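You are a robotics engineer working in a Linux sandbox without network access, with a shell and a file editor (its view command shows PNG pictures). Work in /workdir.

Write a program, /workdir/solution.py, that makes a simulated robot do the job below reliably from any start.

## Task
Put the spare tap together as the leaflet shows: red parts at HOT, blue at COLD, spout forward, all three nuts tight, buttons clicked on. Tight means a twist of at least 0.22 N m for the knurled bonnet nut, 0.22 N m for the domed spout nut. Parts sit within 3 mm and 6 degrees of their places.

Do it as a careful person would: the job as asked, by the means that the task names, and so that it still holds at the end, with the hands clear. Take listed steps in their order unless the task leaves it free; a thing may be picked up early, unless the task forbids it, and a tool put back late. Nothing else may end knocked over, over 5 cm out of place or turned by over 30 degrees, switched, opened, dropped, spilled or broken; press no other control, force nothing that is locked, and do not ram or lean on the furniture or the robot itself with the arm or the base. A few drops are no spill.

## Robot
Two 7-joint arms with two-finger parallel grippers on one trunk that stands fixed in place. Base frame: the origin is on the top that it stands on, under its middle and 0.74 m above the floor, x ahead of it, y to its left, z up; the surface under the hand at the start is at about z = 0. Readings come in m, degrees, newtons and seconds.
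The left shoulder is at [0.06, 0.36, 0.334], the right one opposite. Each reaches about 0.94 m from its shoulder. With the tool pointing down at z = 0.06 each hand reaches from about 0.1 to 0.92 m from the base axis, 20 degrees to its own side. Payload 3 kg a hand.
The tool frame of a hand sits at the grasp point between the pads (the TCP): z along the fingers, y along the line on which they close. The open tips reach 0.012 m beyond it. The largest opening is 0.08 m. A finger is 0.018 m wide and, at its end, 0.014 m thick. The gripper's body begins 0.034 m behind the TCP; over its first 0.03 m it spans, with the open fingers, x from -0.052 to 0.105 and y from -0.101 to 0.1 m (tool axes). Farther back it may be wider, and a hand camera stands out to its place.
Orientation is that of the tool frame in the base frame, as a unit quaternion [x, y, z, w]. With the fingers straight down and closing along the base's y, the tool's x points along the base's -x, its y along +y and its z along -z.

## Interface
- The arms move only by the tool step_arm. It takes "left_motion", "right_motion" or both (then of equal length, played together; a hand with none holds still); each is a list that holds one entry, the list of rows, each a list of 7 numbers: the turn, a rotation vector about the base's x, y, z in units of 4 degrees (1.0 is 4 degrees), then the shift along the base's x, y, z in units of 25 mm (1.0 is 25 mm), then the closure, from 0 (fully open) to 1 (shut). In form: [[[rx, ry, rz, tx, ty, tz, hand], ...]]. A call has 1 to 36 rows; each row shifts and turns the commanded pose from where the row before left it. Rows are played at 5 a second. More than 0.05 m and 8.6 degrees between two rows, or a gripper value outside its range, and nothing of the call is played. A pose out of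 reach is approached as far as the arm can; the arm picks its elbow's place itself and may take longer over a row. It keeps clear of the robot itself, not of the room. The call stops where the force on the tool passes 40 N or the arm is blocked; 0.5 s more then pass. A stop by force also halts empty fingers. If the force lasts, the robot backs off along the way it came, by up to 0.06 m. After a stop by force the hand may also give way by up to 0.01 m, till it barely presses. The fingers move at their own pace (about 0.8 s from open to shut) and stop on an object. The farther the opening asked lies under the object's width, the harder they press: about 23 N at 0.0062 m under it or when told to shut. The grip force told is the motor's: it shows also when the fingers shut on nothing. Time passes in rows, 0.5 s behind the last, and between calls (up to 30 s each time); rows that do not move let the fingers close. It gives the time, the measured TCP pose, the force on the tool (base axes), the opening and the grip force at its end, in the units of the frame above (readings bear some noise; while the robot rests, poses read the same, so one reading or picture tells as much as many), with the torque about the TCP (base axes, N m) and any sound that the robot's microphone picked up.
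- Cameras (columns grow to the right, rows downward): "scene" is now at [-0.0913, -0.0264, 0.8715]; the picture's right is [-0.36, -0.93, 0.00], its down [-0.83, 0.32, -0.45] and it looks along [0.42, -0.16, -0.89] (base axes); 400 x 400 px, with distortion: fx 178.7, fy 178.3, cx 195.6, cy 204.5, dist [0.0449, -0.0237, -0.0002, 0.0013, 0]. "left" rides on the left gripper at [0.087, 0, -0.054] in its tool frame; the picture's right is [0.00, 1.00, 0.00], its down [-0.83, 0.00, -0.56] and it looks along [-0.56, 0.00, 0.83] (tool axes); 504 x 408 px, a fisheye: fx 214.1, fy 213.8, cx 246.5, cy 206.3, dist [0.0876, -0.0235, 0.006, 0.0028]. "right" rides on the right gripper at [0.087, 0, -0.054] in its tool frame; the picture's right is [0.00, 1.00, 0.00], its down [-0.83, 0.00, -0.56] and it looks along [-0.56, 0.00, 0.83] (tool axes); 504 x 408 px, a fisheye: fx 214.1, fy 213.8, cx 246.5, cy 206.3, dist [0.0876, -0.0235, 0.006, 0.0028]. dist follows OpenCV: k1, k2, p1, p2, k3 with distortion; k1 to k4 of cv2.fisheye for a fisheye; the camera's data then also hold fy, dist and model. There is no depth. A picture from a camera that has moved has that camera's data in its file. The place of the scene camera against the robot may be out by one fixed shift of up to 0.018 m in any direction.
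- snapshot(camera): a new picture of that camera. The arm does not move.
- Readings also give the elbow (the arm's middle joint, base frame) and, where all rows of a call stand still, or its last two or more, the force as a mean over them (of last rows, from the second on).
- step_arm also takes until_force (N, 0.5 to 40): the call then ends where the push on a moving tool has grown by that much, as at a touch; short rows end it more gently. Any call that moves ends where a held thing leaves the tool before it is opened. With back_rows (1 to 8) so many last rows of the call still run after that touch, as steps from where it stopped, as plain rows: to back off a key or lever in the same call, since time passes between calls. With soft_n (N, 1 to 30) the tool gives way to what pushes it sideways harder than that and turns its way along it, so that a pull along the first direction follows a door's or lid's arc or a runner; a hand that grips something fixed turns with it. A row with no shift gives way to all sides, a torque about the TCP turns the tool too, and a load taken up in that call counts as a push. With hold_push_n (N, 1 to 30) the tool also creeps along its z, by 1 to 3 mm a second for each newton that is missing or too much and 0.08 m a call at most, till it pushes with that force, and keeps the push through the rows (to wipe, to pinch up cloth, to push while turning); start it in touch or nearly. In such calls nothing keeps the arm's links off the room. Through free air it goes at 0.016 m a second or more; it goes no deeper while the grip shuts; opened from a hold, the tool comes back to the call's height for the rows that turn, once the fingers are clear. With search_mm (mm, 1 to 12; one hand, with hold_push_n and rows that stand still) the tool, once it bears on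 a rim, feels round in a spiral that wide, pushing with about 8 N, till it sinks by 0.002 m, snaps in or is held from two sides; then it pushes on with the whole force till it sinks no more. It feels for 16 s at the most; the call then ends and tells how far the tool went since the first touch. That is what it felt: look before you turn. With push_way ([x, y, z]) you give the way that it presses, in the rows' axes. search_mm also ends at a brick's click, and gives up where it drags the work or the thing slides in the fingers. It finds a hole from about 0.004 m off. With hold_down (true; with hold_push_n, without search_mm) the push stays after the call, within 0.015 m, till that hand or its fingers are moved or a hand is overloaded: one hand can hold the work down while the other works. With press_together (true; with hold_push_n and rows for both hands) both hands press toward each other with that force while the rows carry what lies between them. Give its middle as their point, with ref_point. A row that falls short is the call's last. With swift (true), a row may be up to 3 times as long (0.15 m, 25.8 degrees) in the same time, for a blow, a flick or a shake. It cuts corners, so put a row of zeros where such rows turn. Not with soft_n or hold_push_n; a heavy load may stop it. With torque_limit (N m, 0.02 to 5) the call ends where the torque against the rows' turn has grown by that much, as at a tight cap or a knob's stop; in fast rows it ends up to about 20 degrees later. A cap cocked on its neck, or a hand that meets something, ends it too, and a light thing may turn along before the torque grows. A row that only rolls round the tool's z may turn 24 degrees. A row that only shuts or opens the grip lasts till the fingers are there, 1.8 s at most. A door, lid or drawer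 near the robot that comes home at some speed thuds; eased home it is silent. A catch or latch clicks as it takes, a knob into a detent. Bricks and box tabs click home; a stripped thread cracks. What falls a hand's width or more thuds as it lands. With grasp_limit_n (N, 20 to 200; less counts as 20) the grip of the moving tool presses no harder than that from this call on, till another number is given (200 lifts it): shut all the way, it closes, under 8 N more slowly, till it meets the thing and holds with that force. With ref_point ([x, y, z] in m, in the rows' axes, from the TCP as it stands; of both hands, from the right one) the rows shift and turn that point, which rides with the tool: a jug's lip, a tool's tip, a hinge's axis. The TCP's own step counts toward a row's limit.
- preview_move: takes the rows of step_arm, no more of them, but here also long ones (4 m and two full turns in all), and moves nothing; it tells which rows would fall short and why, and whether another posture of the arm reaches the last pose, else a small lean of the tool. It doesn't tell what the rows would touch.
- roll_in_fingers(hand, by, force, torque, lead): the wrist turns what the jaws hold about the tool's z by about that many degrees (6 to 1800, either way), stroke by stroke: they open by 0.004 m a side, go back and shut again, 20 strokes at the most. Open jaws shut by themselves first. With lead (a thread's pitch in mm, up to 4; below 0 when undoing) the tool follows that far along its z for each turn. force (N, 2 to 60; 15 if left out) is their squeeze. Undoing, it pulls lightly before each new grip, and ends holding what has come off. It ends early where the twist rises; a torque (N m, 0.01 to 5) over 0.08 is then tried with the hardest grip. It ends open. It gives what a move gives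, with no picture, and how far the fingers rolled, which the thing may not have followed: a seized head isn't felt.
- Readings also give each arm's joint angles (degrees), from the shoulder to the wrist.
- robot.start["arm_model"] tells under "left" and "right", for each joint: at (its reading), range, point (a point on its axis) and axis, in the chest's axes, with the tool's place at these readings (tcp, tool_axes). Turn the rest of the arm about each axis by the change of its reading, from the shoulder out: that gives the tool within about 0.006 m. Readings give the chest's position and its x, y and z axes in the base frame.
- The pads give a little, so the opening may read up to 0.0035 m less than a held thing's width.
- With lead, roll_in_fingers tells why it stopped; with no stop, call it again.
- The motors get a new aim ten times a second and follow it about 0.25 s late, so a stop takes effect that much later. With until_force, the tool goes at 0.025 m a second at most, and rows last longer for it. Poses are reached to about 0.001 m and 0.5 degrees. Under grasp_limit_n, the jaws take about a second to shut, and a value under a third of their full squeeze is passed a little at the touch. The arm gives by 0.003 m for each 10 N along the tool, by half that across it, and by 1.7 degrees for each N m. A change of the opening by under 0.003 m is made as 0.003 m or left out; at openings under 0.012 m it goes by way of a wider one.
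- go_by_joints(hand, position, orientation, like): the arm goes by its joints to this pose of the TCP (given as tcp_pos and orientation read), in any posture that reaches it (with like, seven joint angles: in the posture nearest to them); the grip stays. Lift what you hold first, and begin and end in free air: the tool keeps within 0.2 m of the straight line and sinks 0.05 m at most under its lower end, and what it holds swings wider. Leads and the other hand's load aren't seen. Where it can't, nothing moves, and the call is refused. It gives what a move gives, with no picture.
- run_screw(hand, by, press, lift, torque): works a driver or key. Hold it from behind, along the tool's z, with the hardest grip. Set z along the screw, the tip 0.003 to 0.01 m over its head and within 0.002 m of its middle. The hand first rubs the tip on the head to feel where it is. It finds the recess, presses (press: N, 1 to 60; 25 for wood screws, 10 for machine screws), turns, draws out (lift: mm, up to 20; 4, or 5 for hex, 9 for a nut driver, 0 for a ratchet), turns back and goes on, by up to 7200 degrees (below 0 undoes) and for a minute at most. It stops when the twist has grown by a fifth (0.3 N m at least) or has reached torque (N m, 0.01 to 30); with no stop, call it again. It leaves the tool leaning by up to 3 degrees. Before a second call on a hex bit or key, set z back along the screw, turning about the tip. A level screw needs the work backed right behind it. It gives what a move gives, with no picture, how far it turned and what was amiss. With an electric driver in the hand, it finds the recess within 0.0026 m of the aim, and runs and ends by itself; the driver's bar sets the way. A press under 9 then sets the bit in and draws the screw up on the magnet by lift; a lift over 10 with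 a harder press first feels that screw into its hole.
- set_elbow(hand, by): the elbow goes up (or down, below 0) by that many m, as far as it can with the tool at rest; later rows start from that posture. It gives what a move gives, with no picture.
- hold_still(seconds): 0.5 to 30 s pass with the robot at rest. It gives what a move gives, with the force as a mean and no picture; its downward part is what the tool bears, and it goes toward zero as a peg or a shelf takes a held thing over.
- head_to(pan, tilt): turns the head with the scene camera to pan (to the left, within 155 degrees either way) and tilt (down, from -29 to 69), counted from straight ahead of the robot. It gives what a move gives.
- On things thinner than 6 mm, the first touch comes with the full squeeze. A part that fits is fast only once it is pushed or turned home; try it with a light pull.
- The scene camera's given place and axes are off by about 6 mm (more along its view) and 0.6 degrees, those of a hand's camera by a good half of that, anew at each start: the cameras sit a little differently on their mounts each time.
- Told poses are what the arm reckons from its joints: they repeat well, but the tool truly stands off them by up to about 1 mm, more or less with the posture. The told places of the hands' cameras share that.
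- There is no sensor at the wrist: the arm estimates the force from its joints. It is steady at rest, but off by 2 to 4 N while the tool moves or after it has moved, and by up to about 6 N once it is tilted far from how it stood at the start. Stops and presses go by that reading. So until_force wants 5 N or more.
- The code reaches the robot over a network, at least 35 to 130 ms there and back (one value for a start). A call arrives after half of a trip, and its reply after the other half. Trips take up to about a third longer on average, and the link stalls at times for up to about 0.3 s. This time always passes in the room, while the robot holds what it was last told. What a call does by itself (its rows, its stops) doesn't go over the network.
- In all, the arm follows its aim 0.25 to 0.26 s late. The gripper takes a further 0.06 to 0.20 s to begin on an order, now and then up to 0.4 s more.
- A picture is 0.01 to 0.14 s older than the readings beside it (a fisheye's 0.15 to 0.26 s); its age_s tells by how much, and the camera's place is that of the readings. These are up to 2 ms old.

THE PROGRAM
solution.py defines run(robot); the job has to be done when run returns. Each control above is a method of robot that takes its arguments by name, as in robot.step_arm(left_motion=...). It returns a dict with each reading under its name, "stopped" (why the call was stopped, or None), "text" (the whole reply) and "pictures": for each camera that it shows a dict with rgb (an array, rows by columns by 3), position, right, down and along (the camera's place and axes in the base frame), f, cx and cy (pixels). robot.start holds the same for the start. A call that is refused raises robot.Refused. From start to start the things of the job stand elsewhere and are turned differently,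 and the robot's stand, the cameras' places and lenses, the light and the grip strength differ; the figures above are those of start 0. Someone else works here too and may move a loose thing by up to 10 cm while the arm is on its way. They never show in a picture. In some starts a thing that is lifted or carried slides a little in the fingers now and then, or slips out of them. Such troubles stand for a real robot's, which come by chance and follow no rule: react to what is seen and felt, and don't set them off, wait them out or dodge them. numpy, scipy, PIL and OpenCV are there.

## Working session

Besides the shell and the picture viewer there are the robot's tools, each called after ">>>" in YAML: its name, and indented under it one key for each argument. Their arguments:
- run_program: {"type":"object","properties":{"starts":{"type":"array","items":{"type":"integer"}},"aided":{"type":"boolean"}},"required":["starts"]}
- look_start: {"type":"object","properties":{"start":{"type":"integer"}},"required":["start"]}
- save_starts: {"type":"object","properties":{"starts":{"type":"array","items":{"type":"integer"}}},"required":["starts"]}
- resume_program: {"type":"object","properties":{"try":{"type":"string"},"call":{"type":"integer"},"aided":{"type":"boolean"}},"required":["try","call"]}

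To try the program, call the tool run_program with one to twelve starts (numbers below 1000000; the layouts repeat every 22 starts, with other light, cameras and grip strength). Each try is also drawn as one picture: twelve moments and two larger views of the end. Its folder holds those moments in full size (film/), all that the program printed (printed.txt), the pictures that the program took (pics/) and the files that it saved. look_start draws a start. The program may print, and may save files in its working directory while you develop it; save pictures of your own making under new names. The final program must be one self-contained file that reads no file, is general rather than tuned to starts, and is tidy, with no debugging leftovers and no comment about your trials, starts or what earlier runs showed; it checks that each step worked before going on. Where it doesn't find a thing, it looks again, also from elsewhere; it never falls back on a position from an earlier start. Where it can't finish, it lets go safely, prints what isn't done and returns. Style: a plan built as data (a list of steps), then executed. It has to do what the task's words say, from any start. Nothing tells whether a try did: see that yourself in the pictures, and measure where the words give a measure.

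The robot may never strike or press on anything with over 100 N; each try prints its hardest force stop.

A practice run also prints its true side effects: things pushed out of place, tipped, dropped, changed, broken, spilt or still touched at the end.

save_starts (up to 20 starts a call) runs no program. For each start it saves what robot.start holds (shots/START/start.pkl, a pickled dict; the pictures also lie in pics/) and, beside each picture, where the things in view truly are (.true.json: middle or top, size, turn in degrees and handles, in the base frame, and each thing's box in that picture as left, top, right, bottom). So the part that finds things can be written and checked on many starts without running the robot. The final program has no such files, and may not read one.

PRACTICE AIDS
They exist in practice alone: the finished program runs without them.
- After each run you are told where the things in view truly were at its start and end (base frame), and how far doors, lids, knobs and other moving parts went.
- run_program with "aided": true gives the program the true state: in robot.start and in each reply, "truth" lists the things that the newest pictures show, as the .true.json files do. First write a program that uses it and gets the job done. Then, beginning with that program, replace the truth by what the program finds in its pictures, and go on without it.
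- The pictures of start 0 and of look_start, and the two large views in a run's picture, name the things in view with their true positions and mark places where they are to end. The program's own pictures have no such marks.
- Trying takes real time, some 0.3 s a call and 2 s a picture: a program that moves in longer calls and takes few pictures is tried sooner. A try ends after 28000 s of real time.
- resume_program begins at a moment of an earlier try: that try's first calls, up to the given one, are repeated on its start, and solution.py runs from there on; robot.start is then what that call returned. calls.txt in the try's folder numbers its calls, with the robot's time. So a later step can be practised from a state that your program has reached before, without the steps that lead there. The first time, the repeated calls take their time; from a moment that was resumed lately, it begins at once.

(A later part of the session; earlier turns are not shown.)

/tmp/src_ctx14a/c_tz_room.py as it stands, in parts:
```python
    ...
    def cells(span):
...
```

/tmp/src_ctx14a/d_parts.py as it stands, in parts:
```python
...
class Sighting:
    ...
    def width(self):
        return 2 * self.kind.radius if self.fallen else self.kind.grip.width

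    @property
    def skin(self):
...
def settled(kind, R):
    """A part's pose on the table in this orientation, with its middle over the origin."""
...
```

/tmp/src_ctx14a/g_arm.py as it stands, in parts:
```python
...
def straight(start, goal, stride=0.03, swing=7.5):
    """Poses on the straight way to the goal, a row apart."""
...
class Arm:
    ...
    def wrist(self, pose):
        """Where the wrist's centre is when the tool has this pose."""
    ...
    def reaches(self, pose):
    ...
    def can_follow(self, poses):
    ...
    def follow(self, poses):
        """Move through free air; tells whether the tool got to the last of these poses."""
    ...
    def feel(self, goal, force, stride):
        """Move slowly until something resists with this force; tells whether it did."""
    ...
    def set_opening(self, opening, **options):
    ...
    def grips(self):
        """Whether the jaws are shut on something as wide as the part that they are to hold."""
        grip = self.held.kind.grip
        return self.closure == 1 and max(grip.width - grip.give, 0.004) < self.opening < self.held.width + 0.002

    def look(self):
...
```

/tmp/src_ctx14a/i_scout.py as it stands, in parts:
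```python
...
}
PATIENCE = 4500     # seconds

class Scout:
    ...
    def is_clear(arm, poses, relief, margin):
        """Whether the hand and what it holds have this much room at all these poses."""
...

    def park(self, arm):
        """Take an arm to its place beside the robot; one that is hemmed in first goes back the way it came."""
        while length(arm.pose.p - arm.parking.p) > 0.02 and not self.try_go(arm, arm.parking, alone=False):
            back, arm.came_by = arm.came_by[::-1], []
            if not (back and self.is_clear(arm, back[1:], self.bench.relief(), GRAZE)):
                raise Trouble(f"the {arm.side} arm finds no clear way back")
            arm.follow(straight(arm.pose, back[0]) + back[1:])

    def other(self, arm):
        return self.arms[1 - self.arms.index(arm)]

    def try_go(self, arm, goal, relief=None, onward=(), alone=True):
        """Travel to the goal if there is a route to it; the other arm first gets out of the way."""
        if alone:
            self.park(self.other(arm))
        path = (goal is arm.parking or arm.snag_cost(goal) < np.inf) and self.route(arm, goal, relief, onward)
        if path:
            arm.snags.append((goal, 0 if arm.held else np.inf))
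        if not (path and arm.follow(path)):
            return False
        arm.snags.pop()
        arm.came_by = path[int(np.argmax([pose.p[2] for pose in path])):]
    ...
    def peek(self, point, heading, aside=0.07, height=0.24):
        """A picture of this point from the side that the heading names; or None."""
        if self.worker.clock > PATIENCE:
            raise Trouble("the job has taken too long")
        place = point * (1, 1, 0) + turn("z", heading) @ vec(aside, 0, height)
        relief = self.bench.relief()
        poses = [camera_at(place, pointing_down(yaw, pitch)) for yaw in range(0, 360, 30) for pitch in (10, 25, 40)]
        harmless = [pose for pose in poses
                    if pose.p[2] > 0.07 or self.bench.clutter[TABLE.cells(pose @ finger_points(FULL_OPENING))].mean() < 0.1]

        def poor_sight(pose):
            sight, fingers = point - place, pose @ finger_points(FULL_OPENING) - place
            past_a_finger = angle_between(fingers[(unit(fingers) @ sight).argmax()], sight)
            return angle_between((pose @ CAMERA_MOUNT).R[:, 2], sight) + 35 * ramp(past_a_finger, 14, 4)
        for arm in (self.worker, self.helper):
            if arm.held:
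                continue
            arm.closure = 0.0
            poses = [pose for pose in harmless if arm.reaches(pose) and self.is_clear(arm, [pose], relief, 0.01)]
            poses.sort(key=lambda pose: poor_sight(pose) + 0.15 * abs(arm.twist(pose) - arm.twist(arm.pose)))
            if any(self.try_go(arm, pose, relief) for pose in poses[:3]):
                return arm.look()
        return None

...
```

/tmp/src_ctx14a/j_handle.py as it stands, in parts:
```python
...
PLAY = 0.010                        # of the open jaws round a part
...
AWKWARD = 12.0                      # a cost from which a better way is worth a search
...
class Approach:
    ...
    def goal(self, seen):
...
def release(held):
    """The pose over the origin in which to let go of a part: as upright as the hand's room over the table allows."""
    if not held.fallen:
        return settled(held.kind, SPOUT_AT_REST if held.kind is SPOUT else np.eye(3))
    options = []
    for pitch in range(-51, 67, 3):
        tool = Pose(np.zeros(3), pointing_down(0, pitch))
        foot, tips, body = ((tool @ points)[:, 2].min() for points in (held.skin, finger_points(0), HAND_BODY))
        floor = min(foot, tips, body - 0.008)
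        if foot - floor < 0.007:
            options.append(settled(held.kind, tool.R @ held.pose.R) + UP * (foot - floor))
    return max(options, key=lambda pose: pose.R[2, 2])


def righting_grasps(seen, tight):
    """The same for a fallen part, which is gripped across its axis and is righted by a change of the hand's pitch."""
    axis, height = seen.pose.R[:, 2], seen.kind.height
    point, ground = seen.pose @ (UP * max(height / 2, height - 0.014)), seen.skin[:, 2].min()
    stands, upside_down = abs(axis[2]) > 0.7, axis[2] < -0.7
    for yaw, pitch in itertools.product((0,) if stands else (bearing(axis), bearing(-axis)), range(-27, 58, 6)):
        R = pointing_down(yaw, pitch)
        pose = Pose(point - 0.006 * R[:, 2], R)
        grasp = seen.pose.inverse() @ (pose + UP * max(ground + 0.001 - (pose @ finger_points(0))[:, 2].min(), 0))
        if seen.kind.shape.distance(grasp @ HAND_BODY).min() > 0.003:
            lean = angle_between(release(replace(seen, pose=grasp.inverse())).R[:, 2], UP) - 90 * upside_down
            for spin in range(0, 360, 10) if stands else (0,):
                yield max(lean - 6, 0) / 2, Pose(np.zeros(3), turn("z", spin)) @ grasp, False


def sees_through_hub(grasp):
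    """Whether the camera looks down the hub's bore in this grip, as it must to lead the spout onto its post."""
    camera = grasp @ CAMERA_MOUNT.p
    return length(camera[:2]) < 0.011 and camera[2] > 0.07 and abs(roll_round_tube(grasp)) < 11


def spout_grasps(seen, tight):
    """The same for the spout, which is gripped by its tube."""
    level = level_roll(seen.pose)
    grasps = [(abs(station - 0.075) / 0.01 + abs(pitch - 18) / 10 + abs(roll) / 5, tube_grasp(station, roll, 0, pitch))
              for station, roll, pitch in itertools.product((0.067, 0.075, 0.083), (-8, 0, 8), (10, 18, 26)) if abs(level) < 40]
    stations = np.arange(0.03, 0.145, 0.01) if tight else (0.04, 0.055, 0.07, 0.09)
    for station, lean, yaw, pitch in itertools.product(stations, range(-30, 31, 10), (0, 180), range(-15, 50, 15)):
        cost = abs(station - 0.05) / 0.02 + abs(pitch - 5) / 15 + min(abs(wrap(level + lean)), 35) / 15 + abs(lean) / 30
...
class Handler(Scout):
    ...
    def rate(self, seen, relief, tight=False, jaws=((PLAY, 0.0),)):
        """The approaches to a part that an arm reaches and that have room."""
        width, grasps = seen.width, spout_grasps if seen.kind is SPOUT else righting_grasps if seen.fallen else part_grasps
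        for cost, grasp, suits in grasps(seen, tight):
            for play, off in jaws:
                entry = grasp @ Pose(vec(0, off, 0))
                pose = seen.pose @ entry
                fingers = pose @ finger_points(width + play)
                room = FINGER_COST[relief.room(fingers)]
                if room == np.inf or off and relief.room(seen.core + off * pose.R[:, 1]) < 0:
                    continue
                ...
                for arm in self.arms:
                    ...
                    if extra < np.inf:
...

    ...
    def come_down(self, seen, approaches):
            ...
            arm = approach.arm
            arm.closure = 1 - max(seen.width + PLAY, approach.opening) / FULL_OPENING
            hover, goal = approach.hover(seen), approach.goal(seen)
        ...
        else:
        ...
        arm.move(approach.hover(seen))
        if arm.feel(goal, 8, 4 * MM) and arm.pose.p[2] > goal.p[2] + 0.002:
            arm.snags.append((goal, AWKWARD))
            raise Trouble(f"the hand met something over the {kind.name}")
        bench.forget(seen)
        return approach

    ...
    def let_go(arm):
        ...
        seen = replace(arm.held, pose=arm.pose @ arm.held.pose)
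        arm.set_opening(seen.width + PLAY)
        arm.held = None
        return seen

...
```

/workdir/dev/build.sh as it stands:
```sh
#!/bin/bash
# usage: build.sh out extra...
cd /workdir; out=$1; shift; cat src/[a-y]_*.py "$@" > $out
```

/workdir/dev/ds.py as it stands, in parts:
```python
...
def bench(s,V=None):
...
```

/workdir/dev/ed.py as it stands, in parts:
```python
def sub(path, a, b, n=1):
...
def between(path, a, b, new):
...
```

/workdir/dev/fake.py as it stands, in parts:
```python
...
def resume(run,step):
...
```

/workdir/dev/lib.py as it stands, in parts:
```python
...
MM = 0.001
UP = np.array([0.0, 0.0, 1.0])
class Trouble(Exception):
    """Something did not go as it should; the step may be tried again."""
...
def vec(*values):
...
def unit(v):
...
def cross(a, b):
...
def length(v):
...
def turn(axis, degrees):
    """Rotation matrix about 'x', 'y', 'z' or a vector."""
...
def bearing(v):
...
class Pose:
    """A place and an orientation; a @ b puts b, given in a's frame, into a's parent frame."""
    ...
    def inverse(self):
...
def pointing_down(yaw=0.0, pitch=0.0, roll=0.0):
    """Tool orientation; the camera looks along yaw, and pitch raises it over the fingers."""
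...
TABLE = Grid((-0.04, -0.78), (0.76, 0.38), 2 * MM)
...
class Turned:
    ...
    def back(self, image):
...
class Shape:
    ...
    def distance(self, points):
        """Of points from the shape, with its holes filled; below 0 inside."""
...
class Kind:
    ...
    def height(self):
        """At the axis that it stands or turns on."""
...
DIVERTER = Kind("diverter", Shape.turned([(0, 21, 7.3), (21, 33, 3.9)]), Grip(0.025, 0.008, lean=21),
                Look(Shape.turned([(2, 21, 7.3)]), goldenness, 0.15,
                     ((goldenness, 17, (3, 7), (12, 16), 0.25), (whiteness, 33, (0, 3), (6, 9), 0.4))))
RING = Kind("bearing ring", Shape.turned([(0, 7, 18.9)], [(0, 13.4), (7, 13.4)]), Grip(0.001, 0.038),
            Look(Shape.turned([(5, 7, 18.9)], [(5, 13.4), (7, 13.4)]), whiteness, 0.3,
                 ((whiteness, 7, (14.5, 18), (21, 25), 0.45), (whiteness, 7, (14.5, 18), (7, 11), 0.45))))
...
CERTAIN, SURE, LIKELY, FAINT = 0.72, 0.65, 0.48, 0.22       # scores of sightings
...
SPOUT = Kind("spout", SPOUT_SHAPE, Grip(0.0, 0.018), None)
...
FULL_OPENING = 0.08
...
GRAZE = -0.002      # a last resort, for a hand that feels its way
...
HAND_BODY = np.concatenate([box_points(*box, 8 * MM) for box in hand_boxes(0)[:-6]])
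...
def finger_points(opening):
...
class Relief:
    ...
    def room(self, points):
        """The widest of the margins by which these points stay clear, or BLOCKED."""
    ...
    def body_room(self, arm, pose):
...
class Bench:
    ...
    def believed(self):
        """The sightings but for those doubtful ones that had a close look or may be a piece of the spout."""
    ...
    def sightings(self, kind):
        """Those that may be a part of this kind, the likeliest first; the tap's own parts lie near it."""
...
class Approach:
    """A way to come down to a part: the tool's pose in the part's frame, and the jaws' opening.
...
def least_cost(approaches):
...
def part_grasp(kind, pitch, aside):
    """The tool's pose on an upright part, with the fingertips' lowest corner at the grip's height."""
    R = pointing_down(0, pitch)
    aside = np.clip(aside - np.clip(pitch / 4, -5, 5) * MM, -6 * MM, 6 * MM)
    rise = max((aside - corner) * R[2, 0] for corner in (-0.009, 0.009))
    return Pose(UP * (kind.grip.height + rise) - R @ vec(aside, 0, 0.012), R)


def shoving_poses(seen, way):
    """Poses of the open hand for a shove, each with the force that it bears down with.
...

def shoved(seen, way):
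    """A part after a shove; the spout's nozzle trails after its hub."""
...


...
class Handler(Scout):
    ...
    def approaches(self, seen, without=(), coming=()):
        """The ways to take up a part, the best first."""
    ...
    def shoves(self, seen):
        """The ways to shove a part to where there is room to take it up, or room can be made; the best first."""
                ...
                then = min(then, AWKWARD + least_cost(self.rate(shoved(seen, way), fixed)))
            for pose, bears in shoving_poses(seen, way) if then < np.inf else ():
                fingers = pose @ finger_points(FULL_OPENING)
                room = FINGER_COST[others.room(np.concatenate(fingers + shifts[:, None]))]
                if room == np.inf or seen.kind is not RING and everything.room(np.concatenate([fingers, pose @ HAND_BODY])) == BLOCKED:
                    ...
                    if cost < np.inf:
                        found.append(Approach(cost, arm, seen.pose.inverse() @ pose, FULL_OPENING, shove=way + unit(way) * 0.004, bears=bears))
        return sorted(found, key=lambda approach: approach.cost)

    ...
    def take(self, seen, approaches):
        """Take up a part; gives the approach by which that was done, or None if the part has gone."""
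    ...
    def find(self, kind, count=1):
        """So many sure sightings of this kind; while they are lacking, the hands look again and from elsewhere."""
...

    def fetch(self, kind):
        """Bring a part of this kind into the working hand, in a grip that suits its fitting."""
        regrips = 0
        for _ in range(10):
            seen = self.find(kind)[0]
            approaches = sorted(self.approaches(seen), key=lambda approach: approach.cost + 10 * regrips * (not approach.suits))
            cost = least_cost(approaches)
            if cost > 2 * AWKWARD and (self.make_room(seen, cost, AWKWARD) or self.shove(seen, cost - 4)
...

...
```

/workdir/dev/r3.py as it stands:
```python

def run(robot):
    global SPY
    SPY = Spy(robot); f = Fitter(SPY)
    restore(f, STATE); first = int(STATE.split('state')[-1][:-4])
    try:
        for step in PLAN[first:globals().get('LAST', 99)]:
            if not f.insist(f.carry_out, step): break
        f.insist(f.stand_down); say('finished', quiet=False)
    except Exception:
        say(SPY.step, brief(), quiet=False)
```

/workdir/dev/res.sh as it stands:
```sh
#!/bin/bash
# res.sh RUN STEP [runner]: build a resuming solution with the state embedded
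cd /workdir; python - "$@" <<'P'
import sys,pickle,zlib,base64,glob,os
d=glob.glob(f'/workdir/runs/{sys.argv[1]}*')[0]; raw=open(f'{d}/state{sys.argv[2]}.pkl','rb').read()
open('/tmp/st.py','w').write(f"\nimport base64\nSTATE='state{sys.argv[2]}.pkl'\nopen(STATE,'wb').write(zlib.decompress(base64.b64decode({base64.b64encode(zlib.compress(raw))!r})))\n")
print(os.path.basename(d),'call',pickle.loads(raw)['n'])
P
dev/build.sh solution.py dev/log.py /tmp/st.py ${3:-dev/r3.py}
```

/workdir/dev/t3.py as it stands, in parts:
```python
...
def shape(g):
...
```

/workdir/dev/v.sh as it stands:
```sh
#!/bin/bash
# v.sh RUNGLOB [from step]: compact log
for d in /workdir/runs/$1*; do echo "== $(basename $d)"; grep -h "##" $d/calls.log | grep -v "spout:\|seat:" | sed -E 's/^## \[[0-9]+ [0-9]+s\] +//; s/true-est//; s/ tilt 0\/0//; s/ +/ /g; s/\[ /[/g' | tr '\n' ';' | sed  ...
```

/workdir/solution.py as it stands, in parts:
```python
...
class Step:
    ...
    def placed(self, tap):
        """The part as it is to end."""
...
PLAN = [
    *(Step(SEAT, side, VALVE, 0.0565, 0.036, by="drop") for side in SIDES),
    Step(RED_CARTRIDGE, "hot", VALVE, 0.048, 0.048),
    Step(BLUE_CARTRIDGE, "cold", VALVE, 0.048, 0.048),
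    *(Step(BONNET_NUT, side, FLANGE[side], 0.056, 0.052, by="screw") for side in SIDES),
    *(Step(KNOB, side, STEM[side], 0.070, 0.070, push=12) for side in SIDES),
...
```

```bash
cd /workdir; PYTHONPATH=dev python - <<'E'
from ed import *
between('src/i_scout.py','    def park(self, arm):','    def other(self, arm):','''    def park(self, arm):
        """Take an arm to its place beside the robot."""
        for _ in range(6):
            if length(arm.pose.p - arm.parking.p) < 0.02 or self.try_go(arm, arm.parking, alone=False):
                return
            self.work_free(arm)
        raise Trouble(f"the {arm.side} arm finds no clear way back")

    def work_free(self, arm):
        """Move an arm that is hemmed in: back the way it came, or else toward the open room ahead of the robot."""
        back, arm.came_by = arm.came_by[::-1], []
        ways = [straight(arm.pose, back[0]) + back[1:]] if back else []
        shifts = [turn("z", heading) @ vec(0.08, 0, rise) for heading in range(0, 360, 45) for rise in (0.05, 0, -0.03)]
        shifts.sort(key=lambda shift: length(arm.pose.p + shift - OPEN_ROOM))
        relief = self.bench.relief()
        for path in ways + [straight(arm.pose, arm.pose + shift, 0.015) for shift in shifts]:
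            if self.is_clear(arm, path[1:], relief, GRAZE) and arm.can_follow(path):
                arm.follow(path)
                return

''')
sub('src/i_scout.py','PATIENCE = 4500','OPEN_ROOM = vec(0.45, 0, 0.35)\nPATIENCE = 4500')
sub('src/i_scout.py','''            poses = [pose for pose in harmless if arm.reaches(pose) and self.is_clear(arm, [pose], relief, 0.01)]
''','''            poses = [pose for pose in harmless if arm.reaches(pose) and self.is_clear(arm, [pose], relief, 0.01)
                     and length(arm.wrist(pose) - self.other(arm).shoulder) > 0.25]
''')
# hand that falls short
sub('src/j_handle.py','''        if arm.feel(goal, 8, 4 * MM) and arm.pose.p[2] > goal.p[2] + 0.002:
            arm.snags.append((goal, AWKWARD))
            raise Trouble(f"the hand met something over the {kind.name}")
''','''        touched = arm.feel(goal, 8, 4 * MM)
        if arm.pose.p[2] > goal.p[2] + (0.002 if touched else 0.004):
            arm.snags.append((goal, AWKWARD if touched else 3 * AWKWARD))
            raise Trouble(f"the hand does not get down to the {kind.name}")
''')
# width in the tool's frame
sub('src/d_parts.py','''        return 2 * self.kind.radius if self.fallen else self.kind.grip.width
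''','''        """Between the jaws, for a sighting in the tool's frame."""
        return float(np.ptp(self.skin[:, 1])) if self.fallen else self.kind.grip.width
''')
sub('src/g_arm.py','''        grip = self.held.kind.grip
        return self.closure == 1 and max(grip.width - grip.give, 0.004) < self.opening < self.held.width + 0.002
''','''        grip, width = self.held.kind.grip, self.held.width
        return self.closure == 1 and max(min(grip.width, width) - grip.give, 0.004) < self.opening < width + 0.002
''')
sub('src/j_handle.py','''        width, grasps = seen.width, spout_grasps if seen.kind is SPOUT else righting_grasps if seen.fallen else part_grasps
        for cost, grasp, suits in grasps(seen, tight):
''','''        grasps = spout_grasps if seen.kind is SPOUT else righting_grasps if seen.fallen else part_grasps
        for cost, grasp, suits in grasps(seen, tight):
            width = round(replace(seen, pose=grasp.inverse()).width, 4)
''')
sub('src/j_handle.py','max(seen.width + PLAY, approach.opening)','max(kind.grip.width + PLAY, approach.opening)')
sub('src/j_handle.py','''        arm.set_opening(seen.width + PLAY)
        arm.held = None''','''        arm.set_opening(arm.held.width + PLAY)
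        arm.held = None''')
sub('src/j_handle.py','''            options.append(settled(held.kind, tool.R @ held.pose.R) + UP * (foot - floor))
    return max(options, key=lambda pose: pose.R[2, 2])
''','''            pose = settled(held.kind, tool.R @ held.pose.R) + UP * (foot - floor)
            options.append((pose.R[2, 2] - abs(pitch) / 2000, pose))
    return max(options, key=lambda option: option[0])[1]
''')
sub('src/j_handle.py','''                yield max(lean - 6, 0) / 2, Pose(np.zeros(3), turn("z", spin)) @ grasp, False

''','''                yield max(lean - 6, 0) / 2, Pose(np.zeros(3), turn("z", spin)) @ grasp, False
    if tight and abs(axis[2]) < 0.25 and 0.008 < height < 0.04:
        yield from endwise_grasps(seen)


def endwise_grasps(seen):
    """Grips on the two ends of a part that lies on its side, good only for taking it to a place with more room."""
    middle, ground = seen.pose @ (UP * seen.kind.height / 2), seen.skin[:, 2].min()
    for side, pitch, aside in itertools.product((-90, 90), (-15, 0, 15, 30, 45), (-6, -3, 0, 3, 6)):
        R = pointing_down(bearing(seen.pose.R[:, 2]) + side, pitch)
        pose = Pose(middle - R @ vec(aside * MM, 0, 0.006), R)
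        grasp = seen.pose.inverse() @ (pose + UP * max(ground + 0.001 - (pose @ finger_points(0))[:, 2].min(), 0))
        if seen.kind.shape.distance(grasp @ HAND_BODY).min() > 0.003:
            yield 1.5 * AWKWARD + abs(pitch) / 12 + abs(aside) / 2, grasp, False

''')
E
sed -n '/^def shoving_poses/,/^def shoved/p' src/j_handle.py | head -5; grep -n "def hand_boxes" -A16 src/*.py | cut -c1-200; grep -n "def pointing_down" -A6 src/*.py
```

```text
def shoving_poses(seen, way):
    """Poses of the open hand for a shove, each with the force that it bears down with.

    One fingertip is in the hole of a ring or of the spout's hub, low behind a part, or on top of a squat one.
    """
src/b_view.py:7:def hand_boxes(opening):
src/b_view.py-8-    """The hand as boxes in the tool frame: (low corner, high corner)."""
src/b_view.py-9-    gap = opening / 2 / MM
src/b_view.py-10-    boxes = [((-23, -103, -70), (23, 103, -34)), ((-32, -103, -108), (32, 103, -60)),
src/b_view.py-11-             ((-54, -18, -80), (-28, 18, -42)), ((72, -15, -83), (108, 15, -46)),
src/b_view.py-12-             ((28, -6, -100), (75, 6, -66)), ((-47, -47, -215), (47, 47, -108)),
src/b_view.py-13-             ((-25, -92, -152), (25, 92, -108))]
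src/b_view.py-14-    for near, far, low, high, half in ((0, 15, -8, 12, 9.5), (4, 21, -18, -6, 10), (10, 27, -34, -16, 11)):
src/b_view.py-15-        boxes.append(((-half, gap + near, low), (half, gap + far, high)))
src/b_view.py-16-        boxes.append(((-half, -gap - far, low), (half, -gap - near, high)))
src/b_view.py-17-    return np.array(boxes, float) * MM
src/b_view.py-18-
src/b_view.py-19-
src/b_view.py-20-def box_points(low, high, spacing):
src/b_view.py-21-    axes = [np.linspace(a, b, int(np.ceil((b - a) / spacing)) + 1) for a, b in zip(low, high)]
src/b_view.py-22-    grid = np.stack(np.meshgrid(*axes, indexing="ij"), -1)
src/b_view.py-23-    skin = np.ones(grid.shape[:3], bool)
src/a_head.py:95:def pointing_down(yaw=0.0, pitch=0.0, roll=0.0):
src/a_head.py-96-    """Tool orientation; the camera looks along yaw, and pitch raises it over the fingers."""
src/a_head.py-97-    return turn("z", yaw) @ turn("x", roll) @ turn("y", pitch) @ np.diag([-1.0, 1.0, -1.0])
src/a_head.py-98-
src/a_head.py-99-
```

```bash
cd /workdir; PYTHONPATH=dev python - <<'E'
from ed import *
between('src/j_handle.py','def shoving_poses(seen, way):','def shoved(seen, way):','''def shoving_poses(seen, way):
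    """Poses of the hand for a shove, each with the jaws' opening and the force that it bears down with.

    One fingertip of the open hand is in the hole of a ring or of the spout's hub, on top of a squat part or
    low behind a part; or both are behind it, nearly shut.
    """
    top, ahead = max(seen.pose.p, seen.pose @ (UP * seen.kind.height), key=lambda point: point[2]), unit(way)
    stands = abs(seen.pose.R[2, 2]) > 0.9
    if seen.kind in (RING, SPOUT):
        tips = [(top - UP * min(0.008, seen.kind.height - 0.002), yaw, side, 0)
                for yaw in range(0, 360, 15) for side in (-1, 1) if stands]
    else:
        back = ((seen.middle - seen.skin) @ ahead).max()
        behind = vec(*seen.middle[:2], seen.skin[:, 2].min() + 0.004) - ahead * (back + 0.012)
        tips = [(behind - ahead * 0.007 * (side == 0) + cross(UP, ahead) * off, yaw, side, 0)
                for yaw in range(0, 360, 15) for side in (-1, 0, 1) for off in ((0,) if yaw % 90 else (0, -0.004, 0.004))]
        tips += [(top + UP * MM + ahead * seen.kind.radius / 2, yaw, side, 6)
                 for yaw in range(0, 360, 30) for side in (-1, 1) if stands and seen.kind.height < seen.kind.radius]
    for (tip, yaw, side, bears), pitch in itertools.product(tips, (-15, 0, 15, 25, 35, 45, 54)):
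        R = pointing_down(bearing(way) + yaw, pitch)
        pose = Pose(tip - R @ vec(-0.009 * np.sign(pitch), side * (FULL_OPENING / 2 + 0.007), 0.012), R)
        yield pose, FULL_OPENING if side else 0.002, bears


''')
sub('src/j_handle.py','''            for pose, bears in shoving_poses(seen, way) if then < np.inf else ():
                fingers = pose @ finger_points(FULL_OPENING)
''','''            for pose, opening, bears in shoving_poses(seen, way) if then < np.inf else ():
                fingers = pose @ finger_points(opening)
''')
sub('src/j_handle.py','''                        found.append(Approach(cost, arm, seen.pose.inverse() @ pose, FULL_OPENING, shove=way + unit(way) * 0.004, bears=bears))
''','''                        entry = seen.pose.inverse() @ pose
                        found.append(Approach(cost, arm, entry, opening, shove=way + unit(way) * 0.004, bears=bears))
''')
E
dev/build.sh dev/lib.py; cd dev; export OMP_NUM_THREADS=1 OPENBLAS_NUM_THREADS=1; cat > t100.py <<'E'
from fake import *
f=resume('056_start106',10); b=f.bench
d=max((x for x in b.loose if x.kind is DIVERTER and x.pose.p[1]<-.39),key=lambda x:x.score); d.fallen=True; d.score=.8
b.loose=[x for x in b.loose if x.kind is not DIVERTER]+[d]
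t=time.time(); A=f.approaches(d); print('appr',len(A),least_cost(A),time.time()-t)
for a in A[:4]: print(a.arm.side,round(a.cost,1),a.opening,(a.goal(d).p*1000).round(),a.goal(d).R[:,2].round(2))
t=time.time(); S=f.shoves(d); print('shoves',len(S),least_cost(S),time.time()-t)
for a in S[:4]: print(a.arm.side,round(a.cost,1),a.opening,(a.goal(d).p*1000).round(),a.goal(d).R[:,2].round(2),a.shove)
E
python t100.py
```

```text
appr 0 inf 0.47776198387145996
shoves 0 inf 6.92017126083374
```

```bash
cd /workdir/dev; export OMP_NUM_THREADS=1 OPENBLAS_NUM_THREADS=1; cat > t102.py <<'E'
from fake import *
f=resume('056_start106',10); b=f.bench
d=max((x for x in b.loose if x.kind is DIVERTER and x.pose.p[1]<-.39),key=lambda x:x.score); d.fallen=True; d.score=.8
b.loose=[x for x in b.loose if x.kind is not DIVERTER]+[d]
print(d.pose.R[:,2], [(x.kind.name,(x.pose.p*1000).round(),round(x.score,2)) for x in b.believed() if length(x.pose.p-d.pose.p)<.1])
rel=b.relief(without=[d]); fx=b.relief(without=b.loose)
for c,g,_ in endwise_grasps(d):
    P=d.pose@g; w=replace(d,pose=g.inverse()).width
    print(round(c,1),round(w,4),(P.p*1000).round(),P.R[:,2].round(1),rel.room(P@finger_points(w+.01)),fx.room(P@finger_points(w+.01)),rel.body_room(f.worker,P),f.worker.reaches(P))
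i,j=TABLE.cells(d.middle)
print((fx.grown[0.0][i-14:i+15:2,j-10:j+8]*1000).round().astype(int)[::-1,::-1]); print(TABLE.xy[i-14,j-10],TABLE.xy[i+14,j+7])
E
python t102.py | cut -c1-200 | sed -n '1,16p;52,80p'; grep -n "SPOUT_REST\|CARTRIDGE_HOLDER" ../src/c_tz_room.py | head
```

```text
[-0.99  0.17  0.  ] [('rubber seat', array([ 469., -492.,    0.]), 0.25), ('diverter', array([ 456., -413.,    7.]), 0.8)]
22.2 0.033 [ 439. -418.   15.] [ 0.   0.3 -1. ] -1.0 -1.0 -1.0 True
20.8 0.033 [ 439. -415.   15.] [ 0.   0.3 -1. ] -1.0 -1.0 -1.0 True
19.2 0.033 [ 440. -412.   15.] [ 0.   0.3 -1. ] -1.0 -1.0 -1.0 True
20.8 0.033 [ 440. -409.   15.] [ 0.   0.3 -1. ] -1.0 -1.0 -1.0 True
22.2 0.033 [ 441. -407.   15.] [ 0.   0.3 -1. ] -1.0 -0.002 -1.0 True
21.0 0.033 [ 439. -417.   13.] [ 0. -0. -1.] -1.0 -1.0 0.0 True
19.5 0.033 [ 440. -414.   13.] [ 0. -0. -1.] -1.0 -1.0 0.0 True
18.0 0.033 [ 440. -411.   13.] [ 0. -0. -1.] -1.0 -1.0 0.0 True
19.5 0.033 [ 441. -408.   13.] [ 0. -0. -1.] -1.0 -0.002 0.002 True
21.0 0.033 [ 441. -405.   13.] [ 0. -0. -1.] -1.0 0.0 0.002 True
22.2 0.033 [ 439. -415.   15.] [-0.  -0.3 -1. ] -1.0 -1.0 0.0 True
20.8 0.033 [ 440. -412.   15.] [-0.  -0.3 -1. ] -1.0 -1.0 0.0 True
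19.2 0.033 [ 440. -409.   15.] [-0.  -0.3 -1. ] -1.0 -1.0 0.002 True
20.8 0.033 [ 441. -406.   15.] [-0.  -0.3 -1. ] -1.0 -1.0 0.002 True
22.2 0.033 [ 441. -403.   15.] [-0.  -0.3 -1. ] -1.0 -0.002 0.002 True
[[-1 -1 -1 -1 -1 -1 -1 -1 -1 -1 -1 -1 14 14 14 14 14 14]
 [-1 -1 -1 -1 -1 -1 -1 -1 -1 -1 -1 -1 14 14 14 14 14 14]
 [-1 -1 -1 -1 -1 -1 -1 -1 -1 -1 -1 14 14 14 14 14 14 14]
 [-1 -1 -1 -1 -1 -1 -1 -1 -1 -1 -1 14 14 14 14 14 14 14]
 [-1 -1 -1 -1 -1 -1 -1 -1 -1 -1 -1 14 14 14 14 14 14 14]
 [-1 -1 -1 -1 -1 -1 -1 -1 -1 -1 14 14 14 14 14 14 14 14]
 [-1 -1 -1 -1 -1 -1 -1 -1 -1 -1 14 14 14 14 14 14 14 14]
 [-1 -1 -1 -1 -1 -1 -1 -1 -1 -1 14 14 14 14 14 14 14 14]
 [-1 -1 -1 -1 -1 -1 -1 -1 -1 14 14 14 14 14 14 14 14 14]
 [-1 -1 -1 -1 -1 -1 -1 -1 -1 14 14 14 14 14 14 14 14 14]
 [-1 -1 -1 -1 -1 -1 -1 -1 -1 14 14 14 14 14 14 14 14 14]
 [-1 -1 -1 -1 -1 -1 -1 -1 14 14 14 14 14 14 14 14 14 14]
 [-1 -1 -1 -1 -1 -1 -1 -1 14 14 14 14 14 14 14 14 14 14]
 [-1 -1 -1 -1 -1 -1 -1 -1 14 14 14 14 14 14 14 14 14 14]
 [-1 -1 -1 -1 -1 -1 -1 14 14 14 14 14 14 14 14 14 14 14]]
[ 0.41 -0.43] [ 0.47 -0.4 ]
3:SPOUT_REST = ((-113, -36, 0), (113, 36, 14)), ((-102, -16, 14), (-64, 16, 46)), ((64, -16, 14), (102, 16, 46))
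4:CARTRIDGE_HOLDER = (((-80, -20, 0), (80, 20, 13)),)
```

```bash
cd /workdir; cat > /tmp/l.py <<'E'
LAST=11
_restore=restore
def restore(f,path):
    _restore(f,path); b=f.bench
    d=max((x for x in b.loose if x.kind is DIVERTER and x.pose.p[1]<-.39),key=lambda x:x.score); d.fallen=True; d.score=.8; d.examined=False
    b.loose=[x for x in b.loose if x.kind is not DIVERTER]+[d]; b.upset={DIVERTER}
    for st in PLAN[:10]: f.axes[st]=st.placed(b.tap).pose.p*(1,1,0)
E
dev/res.sh 056_start106 10 "/tmp/l.py dev/r3.py"; python -m py_compile solution.py
```

```text
056_start106 call 888
```

>>> resume_program:
  try: "runs/056_start106"
  call: 888
  aided: true

```text
start 106: the program ran to its end; ended at 1842 s after 196 calls; force stops 0; side effects: none; picture: runs/057_start106/film.png
truly, at the start (base frame, m): rubber valve seat middle [0.278, -0.308, 0.006], turned -13.0 degrees; red cartridge middle [0.355, -0.183, 0.03], turned 156.0 degrees; acrylic knob middle [0.344, -0.025, 0.016], turned -88.0 degrees; rubber valve seat middle [0.14, -0.154, 0.006], turned 135.0 degrees; blue cartridge middle [0.143, 0.028, 0.03], turned -38.0 degrees; acrylic knob middle [0.341, 0.107, 0.016], turned -140.0 degrees; spray diverter middle [0.49, -0.343, 0.017], turned 16.0 degrees; nylon bearing ring middle [0.256, -0.202, 0.004], turned 125.0 degrees; nylon bearing ring middle [0.173, -0.362, 0.004], turned 154.0 degrees; swivel spout middle [0.324, -0.376, 0.024], turned 84.0 degrees; knurled bonnet nut middle [0.123, 0.112, 0.008], turned 109.0 degrees; red index button middle [0.32, -0.251, 0.005], turned -48.0 degrees; knurled bonnet nut middle [0.198, 0.077, 0.008], turned 111.0 degrees; blue index button middle [0.317, -0.303, 0.005], turned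 170.0 degrees; domed spout nut middle [0.415, 0.117, 0.013], turned 177.0 degrees; spout rest middle [0.354, -0.44, 0.023], turned -100.0 degrees
truly, at the end (base frame, m): rubber valve seat middle [0.439, -0.098, 0.042], turned -3.0 degrees; red cartridge middle [0.44, -0.097, 0.078], turned -174.0 degrees; acrylic knob middle [0.44, -0.098, 0.086], turned -105.0 degrees; acrylic knob middle [0.44, -0.302, 0.086], turned 174.0 degrees; spray diverter middle [0.44, -0.2, 0.097], turned 12.0 degrees; nylon bearing ring middle [0.407, 0.036, 0.004], turned 125.0 degrees; nylon bearing ring middle [0.173, -0.362, 0.004], turned 154.0 degrees; swivel spout middle [0.335, -0.573, 0.024], turned 90.0 degrees; knurled bonnet nut middle [0.44, -0.302, 0.06], turned 148.0 degrees; red index button middle [0.44, -0.097, 0.107], turned -17.0 degrees; knurled bonnet nut middle [0.44, -0.098, 0.06], turned 157.0 degrees; blue index button middle [0.44, -0.302, 0.107], turned 174.0 degrees; domed spout nut middle [0.415, 0.117, 0.013], turned 177.0 degrees; can opener shell middle [0.31, 0.558, 0.054], turned -90.0 degrees; iron foot weight middle [0.45, 0.55, 0.016], turned 0.0 degrees; spout rest middle [0.354, -0.44, 0.023], turned -100.0 degrees
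[196 1842s] finished
```

```bash
cd /workdir; dev/u.sh 057_start106 | cut -c1-900; cat > /tmp/l.py <<'E'
LAST=2
_restore=restore
def restore(f,path):
    _restore(f,path); b=f.bench
    for st in PLAN[:1]: f.axes[st]=st.placed(b.tap).pose.p*(1,1,0)
E
dev/res.sh 056_start101 1 "/tmp/l.py dev/r3.py"; python -m py_compile solution.py
```

```text
== 057_start106

10 diverter on the post;examined diverter 0.80 [442 -411 7.2] -> 0.68 [0.6 -0.6 -0.2] tilt 90/90;close spout [239 -365] right lean12 0.78 [0. -1.2 0.3] tilt 11/10 yaw 84/85;c13 unsuited;scan [328 -572 22];set aside spout [250 -571 1.5];scan [386 -396 15 ];close diverter [456 -413] right lean0 0.79 [0.8 -0.3 -0.2] tilt 90/90;c46 unsuited;set aside diverter [344 -666 7.2];examined diverter 0.68 [344 -652 7.2] -> 0.72 [0.5 -0.1 -0.2] tilt 90/90;close diverter [345 -665] right lean15 0.69 [-0.2 -0.9 -0.2] tilt 90/90;c15 unsuited;set aside diverter [344 -656 1.9];examined diverter 0.72 [344 -652 15] -> 0.77 [0.3 0.9 0. ];close diverter [343 -656] right lean0 0.81 [0.3 1.5 0. ];port [-0.5 -0.4];foot 0.0 [2.2 0.1 1.7] ;done [-0. 0.2 0. ];finished;

056_start101 call 309
```

>>> resume_program:
  try: "runs/056_start101"
  call: 340
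  aided: true

```text
start 101: the program ran to its end; ended at 1346 s after 376 calls; force stops 0; side effects: none; picture: runs/058_start101/film.png
truly, at the start (base frame, m): rubber valve seat middle [0.469, 0.042, 0.006], turned 37.0 degrees; red cartridge middle [0.146, -0.22, 0.03], turned -28.0 degrees; acrylic knob middle [0.392, 0.036, 0.016], turned -90.0 degrees; rubber valve seat middle [0.142, -0.268, 0.006], turned -132.0 degrees; blue cartridge middle [0.169, 0.026, 0.03], turned 51.0 degrees; acrylic knob middle [0.234, 0.074, 0.016], turned 110.0 degrees; spray diverter middle [0.341, -0.022, 0.017], turned -141.0 degrees; nylon bearing ring middle [0.139, -0.039, 0.004], turned -77.0 degrees; nylon bearing ring middle [0.203, -0.208, 0.004], turned 71.0 degrees; swivel spout middle [0.233, -0.406, 0.027], turned -9.0 degrees; knurled bonnet nut middle [0.115, 0.086, 0.008], turned -7.0 degrees; red index button middle [0.337, -0.299, 0.005], turned -4.0 degrees; knurled bonnet nut middle [0.309, 0.041, 0.008], turned -34.0 degrees; blue index button middle [0.379, -0.284, 0.005], turned 66.0 degrees; domed spout nut middle [0.505, 0.097, 0.013], turned 119.0 degrees; tap leaflet middle [0.625, -0.187, 0.133], turned -90.0 degrees
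truly, at the end (base frame, m): red cartridge middle [0.329, -0.557, 0.03], turned -30.0 degrees; acrylic knob middle [0.392, 0.036, 0.016], turned -90.0 degrees; rubber valve seat middle [0.44, -0.302, 0.042], turned 142.0 degrees; blue cartridge middle [0.169, 0.026, 0.03], turned 51.0 degrees; acrylic knob middle [0.234, 0.074, 0.016], turned 110.0 degrees; spray diverter middle [0.341, -0.022, 0.017], turned -141.0 degrees; nylon bearing ring middle [0.139, -0.039, 0.004], turned -77.0 degrees; nylon bearing ring middle [0.344, 0.116, 0.004], turned 71.0 degrees; swivel spout middle [0.233, -0.406, 0.027], turned -9.0 degrees; knurled bonnet nut middle [0.115, 0.086, 0.008], turned -7.0 degrees; red index button middle [0.337, -0.299, 0.005], turned -4.0 degrees; knurled bonnet nut middle [0.309, 0.041, 0.008], turned -34.0 degrees; blue index button middle [0.329, -0.108, 0.005], turned 67.0 degrees; domed spout nut middle [0.505, 0.097, 0.013], turned 119.0 degrees; motor rotor middle [0.31, 0.757, 0.046], turned -90.0 degrees; can opener shell middle [0.31, 0.558, 0.054], turned -90.0 degrees
Trouble: the rubber seat is not between the fingers as it should be.
Trouble: no arm finds a way to the rubber seat.
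Trouble: no arm finds a way to the rubber seat.
[376 1346s] finished
```

```bash
cd /workdir; dev/u.sh 058_start101 | cut -c1-1500; grep -v "snapshot\|set_elbow" runs/058_start101/calls.log | cut -c1-220 | sed -n '1,36p'
```

```text
== 058_start101

1 rubber seat at COLD;close rubber seat [142 -267] right lean50 0.79 [-0.2 -0.9 0. ];c14 unsuited;TROUBLE the rubber seat is not between the fingers as it should be @take>close_on>check_grip;scan [142 -267 5.3];examined rubber seat 0.58 [188 -425 22] -> None;scan [250 -124 18];examined rubber seat 0.46 [250 -124 18] -> None;scan [261 -392 5.3];examined rubber seat 0.31 [261 -392 5.3] -> None;traced rubber seat [142 -267 0. ] [(0.9, array([138, -275, 5.]), False), (0.54, array([396, -279, 8.]), True), (0.44, array([202, -235, 8.]), True), (0.22, array([239, -496, 5.]), False)] truly [(array([139, -274, 6.]), 0)] ;
1 rubber seat at COLD;examined rubber seat 0.90 [139 -274 5.3] -> 0.71 [-0.4 -0.2 0. ];TROUBLE no arm finds a way to the rubber seat @fetch>shove>come_down;
1 rubber seat at COLD;TROUBLE no arm finds a way to the rubber seat @fetch>take>come_down;
1 rubber seat at COLD;examined rubber seat 0.54 [396 -278 8.7] -> None;scan [202 -234 8.7];examined rubber seat 0.44 [202 -234 8.7] -> None;examined rubber seat 0.88 [139 -274 5.3] -> 0.80 [-0. 0.2 0. ];close rubber seat [139 -274] right lean45 0.84 [-1. 0.3 0. ];c37 SHOVE unsuited;scan [103 -210 5.3];examined rubber seat 0.78 [131 -224 5.3] -> 0.80 [-0.7 -0.1 0. ];close rubber seat [132 -223] right lean40 0.82 [0.8 -1. 0. ];c10 unsuited;set aside rubber seat [425 115 0. ];close rubber seat [425 115] right lean0 0.88 [-0.1 0.3 0. ];port [-0.3 -0.5];foot 0.0 [-0.6 0.3 1.8] ;done [-0.1 0.5 0. ];finished;

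## [0 0s] STEP 1 rubber seat at COLD
1 preview_move {} ['left hand would fall short: row 1 (row 1: the arm would meet the other arm; short by 0.005 m and 0.0 degrees; another posture of the arm reaches the last pose)']
3 647 come_down l 8 rz0 dz50.0 c0.00  [ 264.4 -201.1  212.5] F [-0.8 -2.4 -1.6] Tz-0.22 op80.1 gf0  
5 655 come_down l 36 rz61 dz146.9 c0.00  [239.1 671.9 359. ] F [ 3.4 -2.3 -2.7] Tz0.03 op80.1 gf0  
6 656 come_down l 1 rz0 dz0.0 c0.00  [239.4 671.8 359. ] F [ 3.4 -2.3 -2.7] Tz0.03 op80.1 gf0  
9 preview_move {} ["right hand would fall short: row 22 (row 22: the arm would meet the robot's body; short by 0.011 m and 0.0 degrees; no clear posture reaches the last pose from here; it does with the tool turned by [-
11 665 come_down r 36 rz128 dz-173.9 c0.66  [ 145.7 -260.3  187.1] F [ 0.8 -0.2  2. ] Tz-0.14 op27.7 gf0  
12 667 come_down r 6 rz-0 dz-126.5 c0.66  [ 145.3 -258.9   60.4] F [-0.6 -0.8  1.2] Tz0.02 op27.7 gf0  
14 669 look_closely r 1 rz0 dz0.0 c0.66  [ 145.4 -259.2   60.3] F [-0.8 -0.2  1.7] Tz-0.04 op27.7 gf0  
## [15 669s]   close rubber seat [ 142.3 -267.5] right lean50 0.79 moved [-0.1  0.5] true-est [-0.2 -0.9  0. ] tilt 0/0
16 670 come_down r 2 rz0 dz0.3 c0.66  [ 145.3 -259.2   60.3] F [-0.6 -0.5  1.9] Tz-0.06 op27.7 gf0  
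17 673 come_down r 10 rz0 dz-40.0 c0.66 {'until_force': 8} [ 145.1 -258.7   21.2] F [ 0.2 -0.9  2.5] Tz-0.07 op27.7 gf0  
## [17 673s]   c14  unsuited
18 674 take r 1 rz0 dz0.0 c0.66  [ 144.9 -258.8   21.1] F [-0.1 -1.   2.5] Tz-0.05 op27.7 gf0  
19 675 take r 1 rz0 dz0.0 c1.00 {'grasp_limit_n': 20} [ 144.9 -258.9   21. ] F [ 0.  -0.8  2.5] Tz-0.09 op0.0 gf6  
20 676 take r 2 rz0 dz0.0 c1.00  [ 144.9 -258.9   21. ] F [-0.1 -0.8  2.5] Tz-0.10 op0.0 gf6  
## [20 676s] TROUBLE the rubber seat is not between the fingers as it should be @ carry_out>fetch>take>close_on>check_grip
21 677  l 3 rz0 dz0.0 c0.00  [239.6 671.8 359. ] F [ 2.8 -2.6 -2.3] Tz0.07 op80.1 gf0  
22 679  r 3 rz0 dz0.0 c1.00  [ 144.9 -258.9   21. ] F [-0.1 -0.8  2.6] Tz-0.10 op0.0 gf6  
23 680  r 1 rz0 dz0.0 c0.66  [ 144.8 -258.9   21. ] F [-0.1 -0.9  2.5] Tz-0.09 op27.9 gf0  
24 682  r 6 rz0 dz50.0 c0.66  [ 144.5 -258.9   70.5] F [-1.1 -0.5 -0.1] Tz-0.08 op27.9 gf0  
26 689  r 36 rz-113 dz268.3 c0.66  [ 285.1 -608.   340.3] F [ 0.4  0.3 -0.5] Tz-0.06 op27.9 gf0  
27 691  r 6 rz-14 dz19.7 c0.66  [ 239.5 -671.7  359.9] F [ 0.7  0.2 -0.8] Tz0.00 op27.9 gf0  
## [29 693s]   scan [ 142.2 -267.1    5.3]
31 699 scan r 28 rz91 dz-217.5 c0.00  [ 223.5 -205.8  142.7] F [-1.4 -1.9  0.8] Tz-0.08 op80.1 gf0  
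32 700 scan r 1 rz0 dz0.0 c0.00  [ 223.5 -205.9  142.7] F [-1.3 -2.   0.6] Tz-0.10 op80.1 gf0  
35 708 examine r 30 rz-89 dz-67.4 c0.00  [ 327.  -491.1   75.4] F [-0.3 -0.1  0.6] Tz0.13 op80.1 gf0  
36 709 examine r 1 rz0 dz0.0 c0.00  [ 326.9 -491.    75.5] F [-0.2 -0.1  0.6] Tz0.14 op80.1 gf0  
39 712 examine r 14 rz-0 dz284.2 c0.00  [ 239.  -672.   359.1] F [-0.2 -0.6 -0.5] Tz-0.08 op80.1 gf0  
41 720 examine l 36 rz-27 dz-160.9 c0.00  [ 408.2 -173.7  196.9] F [ 0.9 -2.1 -2.3] Tz-0.03 op80.1 gf0  
42 723 examine l 10 rz-4 dz-121.1 c0.00  [ 254.2 -288.4   76.1] F [ 0.4 -2.7 -1.1] Tz-0.13 op80.1 gf0  
45 726 examine l 1 rz0 dz0.0 c0.00  [ 254.4 -288.2   76.2] F [ 1.2 -2.4  1.2] Tz-0.16 op80.1 gf0  
48 734 examine l 36 rz24 dz243.4 c0.00  [429.3 580.2 320.3] F [ 3.4 -1.3 -0.2] Tz-0.04 op80.1 gf0  
49 737 examine l 11 rz7 dz40.3 c0.00  [239.7 671.8 360.9] F [ 2.8 -2.6 -2.1] Tz-0.10 op80.1 gf0  
52 741 examine r 12 rz1 dz-313.3 c0.00  [ 204.5 -553.9   45.4] F [-0.5  0.6  1.4] Tz-0.01 op80.1 gf0  
53 741 examine r 1 rz0 dz0.0 c0.00  [ 205.  -553.8   45.7] F [-0.6  0.8  0.6] Tz-0.05 op80.1 gf0  
```

```bash
cd /workdir; PYTHONPATH=dev python - <<'E'
from ed import *
sub('src/j_handle.py','''    """The tool's pose on an upright part, with the fingertips' lowest corner at the grip's height."""
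''','''    """The tool's pose on an upright part: the fingertips' lowest corner is at the grip's height, or lower for a safe bite."""
''')
sub('src/j_handle.py','''    return Pose(UP * (kind.grip.height + rise) - R @ vec(aside, 0, 0.012), R)
''','''    return Pose(UP * min(kind.grip.height + rise, kind.height - 0.003) - R @ vec(aside, 0, 0.012), R)
''')
E
grep -n "def height" -B1 -A4 src/d_parts.py; dev/build.sh dev/lib.py; cd dev; export OMP_NUM_THREADS=1 OPENBLAS_NUM_THREADS=1; (timeout 500 python fake.py 13 9 > /tmp/f1.txt 2>&1 &  timeout 500 python fake.py 10 11 18 > /tmp/f2.txt 2>&1; wait); cat /tmp/f1.txt /tmp/f2.txt | cut -c1-700
```

```text
36-    @property
37:    def height(self):
38-        """At the axis that it stands or turns on."""
39-        return self.shape.skin[np.linalg.norm(self.shape.skin[:, :2], axis=1) < 0.02, 2].max()
40-
41-    @property
START 13: |r button 379 -285 L7 c8;|l seat 142 -268 L50 c24;|r cartridge 147 -220 L40 c10;||||||||||r spout 248 -321 L40 c28;||||| 120s
START 9: ||||r cartridge 56 65 L50 c15;|||||r button 237 -323 L30 c14;||l diverter 144 -193 L15 c9;|l ring 89 -208 L15 c10;|r spout 395 -452 L18 c7;|swing20;|l ring 59 -111 L15 c13;||| 77s
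START 10: ||MISSING rubber seat;|||l nut 59 -124 L15 c12;|||||||l ring 194 -377 L22 c26;|r spout 268 -300 L21 c14; pass l 115 134; pass r 40 -6;||r ring 222 -299 L45 c14;||| 119s
START 11: MISSING blue button;|r ring 189 -463 L40 c14;||l cartridge 156 -242 L30 c11;|l cartridge 132 -188 L15 c9;||||||MISSING blue button;Trouble: no arm finds a way to the blue button.
MISSING blue button;Trouble: no arm finds a way to the blue button.
MISSING blue button;Trouble: no arm finds a way to the blue button.
MISSING blue button;Trouble: no arm finds a way to the blue button.
MISSING blue button;Trouble: no arm finds a way to the blue button.
MISSING blue button;Trouble: no arm finds a way to the blue button.
MISSING blue button;Trouble: no arm finds a way to the blue button.
FAILED|||r spout 327 -539 L25 c11; pass l 125 -78; pass r 40 22;|swing40;|r ring 363 -512 L22 c12;||| 69s
START 18: |r diverter 489 -344 L7 c8;|||||||||||Trouble: no arm finds a way to the bearing ring.
|r spout 240 -367 L12 c12;||r ring 173 -362 L45 c44 SHOVE[28.  8.];l ring 201 -355 L15 c23;||| 108s
```

```bash
cd /workdir; PYTHONPATH=dev python - <<'E'
from ed import *
sub('src/j_handle.py','''    def fetch(self, kind):
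        """Bring a part of this kind into the working hand, in a grip that suits its fitting."""
        regrips = 0
        for _ in range(10):
            seen = self.find(kind)[0]
            approaches = sorted(self.approaches(seen), key=lambda approach: approach.cost + 10 * regrips * (not approach.suits))
''','''    def choose(self, kind):
        """A part of this kind and the approaches to it: the likeliest one, unless its twin is much easier to take."""
        seen = self.find(kind)[0]
        approaches = self.approaches(seen)
        needed = sum(part.kind is kind for part in self.assembled) - sum(part.kind is kind for part in self.bench.fitted)
        for twin in self.bench.sightings(kind)[1:needed] if least_cost(approaches) > AWKWARD else ():
            if twin.score > SURE and twin.examined and least_cost(easier := self.approaches(twin)) < least_cost(approaches) - 6:
                return twin, easier
        return seen, approaches

    def fetch(self, kind):
        """Bring a part of this kind into the working hand, in a grip that suits its fitting."""
        regrips = 0
        for _ in range(10):
            seen, approaches = self.choose(kind)
            approaches.sort(key=lambda approach: approach.cost + 10 * regrips * (not approach.suits))
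''')
E
dev/build.sh dev/lib.py; cd dev; export OMP_NUM_THREADS=1 OPENBLAS_NUM_THREADS=1; (timeout 500 python fake.py 18 > /tmp/f1.txt 2>&1 &  timeout 500 python fake.py 2 > /tmp/f2.txt 2>&1; wait); cat /tmp/f1.txt /tmp/f2.txt | cut -c1-700; cd ..; dev/build.sh solution.py dev/log.py dev/r1.py; python -m py_compile solution.py; rm -rf /tmp/src_ctx14b; cp -r src /tmp/src_ctx14b
```

```text
START 18: |r diverter 489 -344 L7 c8;||||||||||||r spout 240 -367 L12 c12;||r ring 173 -362 L45 c44 SHOVE[28.  8.];l ring 201 -355 L15 c23;||| 87s
START 2: ||||||||r knob 608 101 L7 c24 off4;|||r diverter 255 -302 L30 c9;||r spout 266 -558 L28 c14;||l ring 170 -306 L45 c31 off8;||| 148s
```

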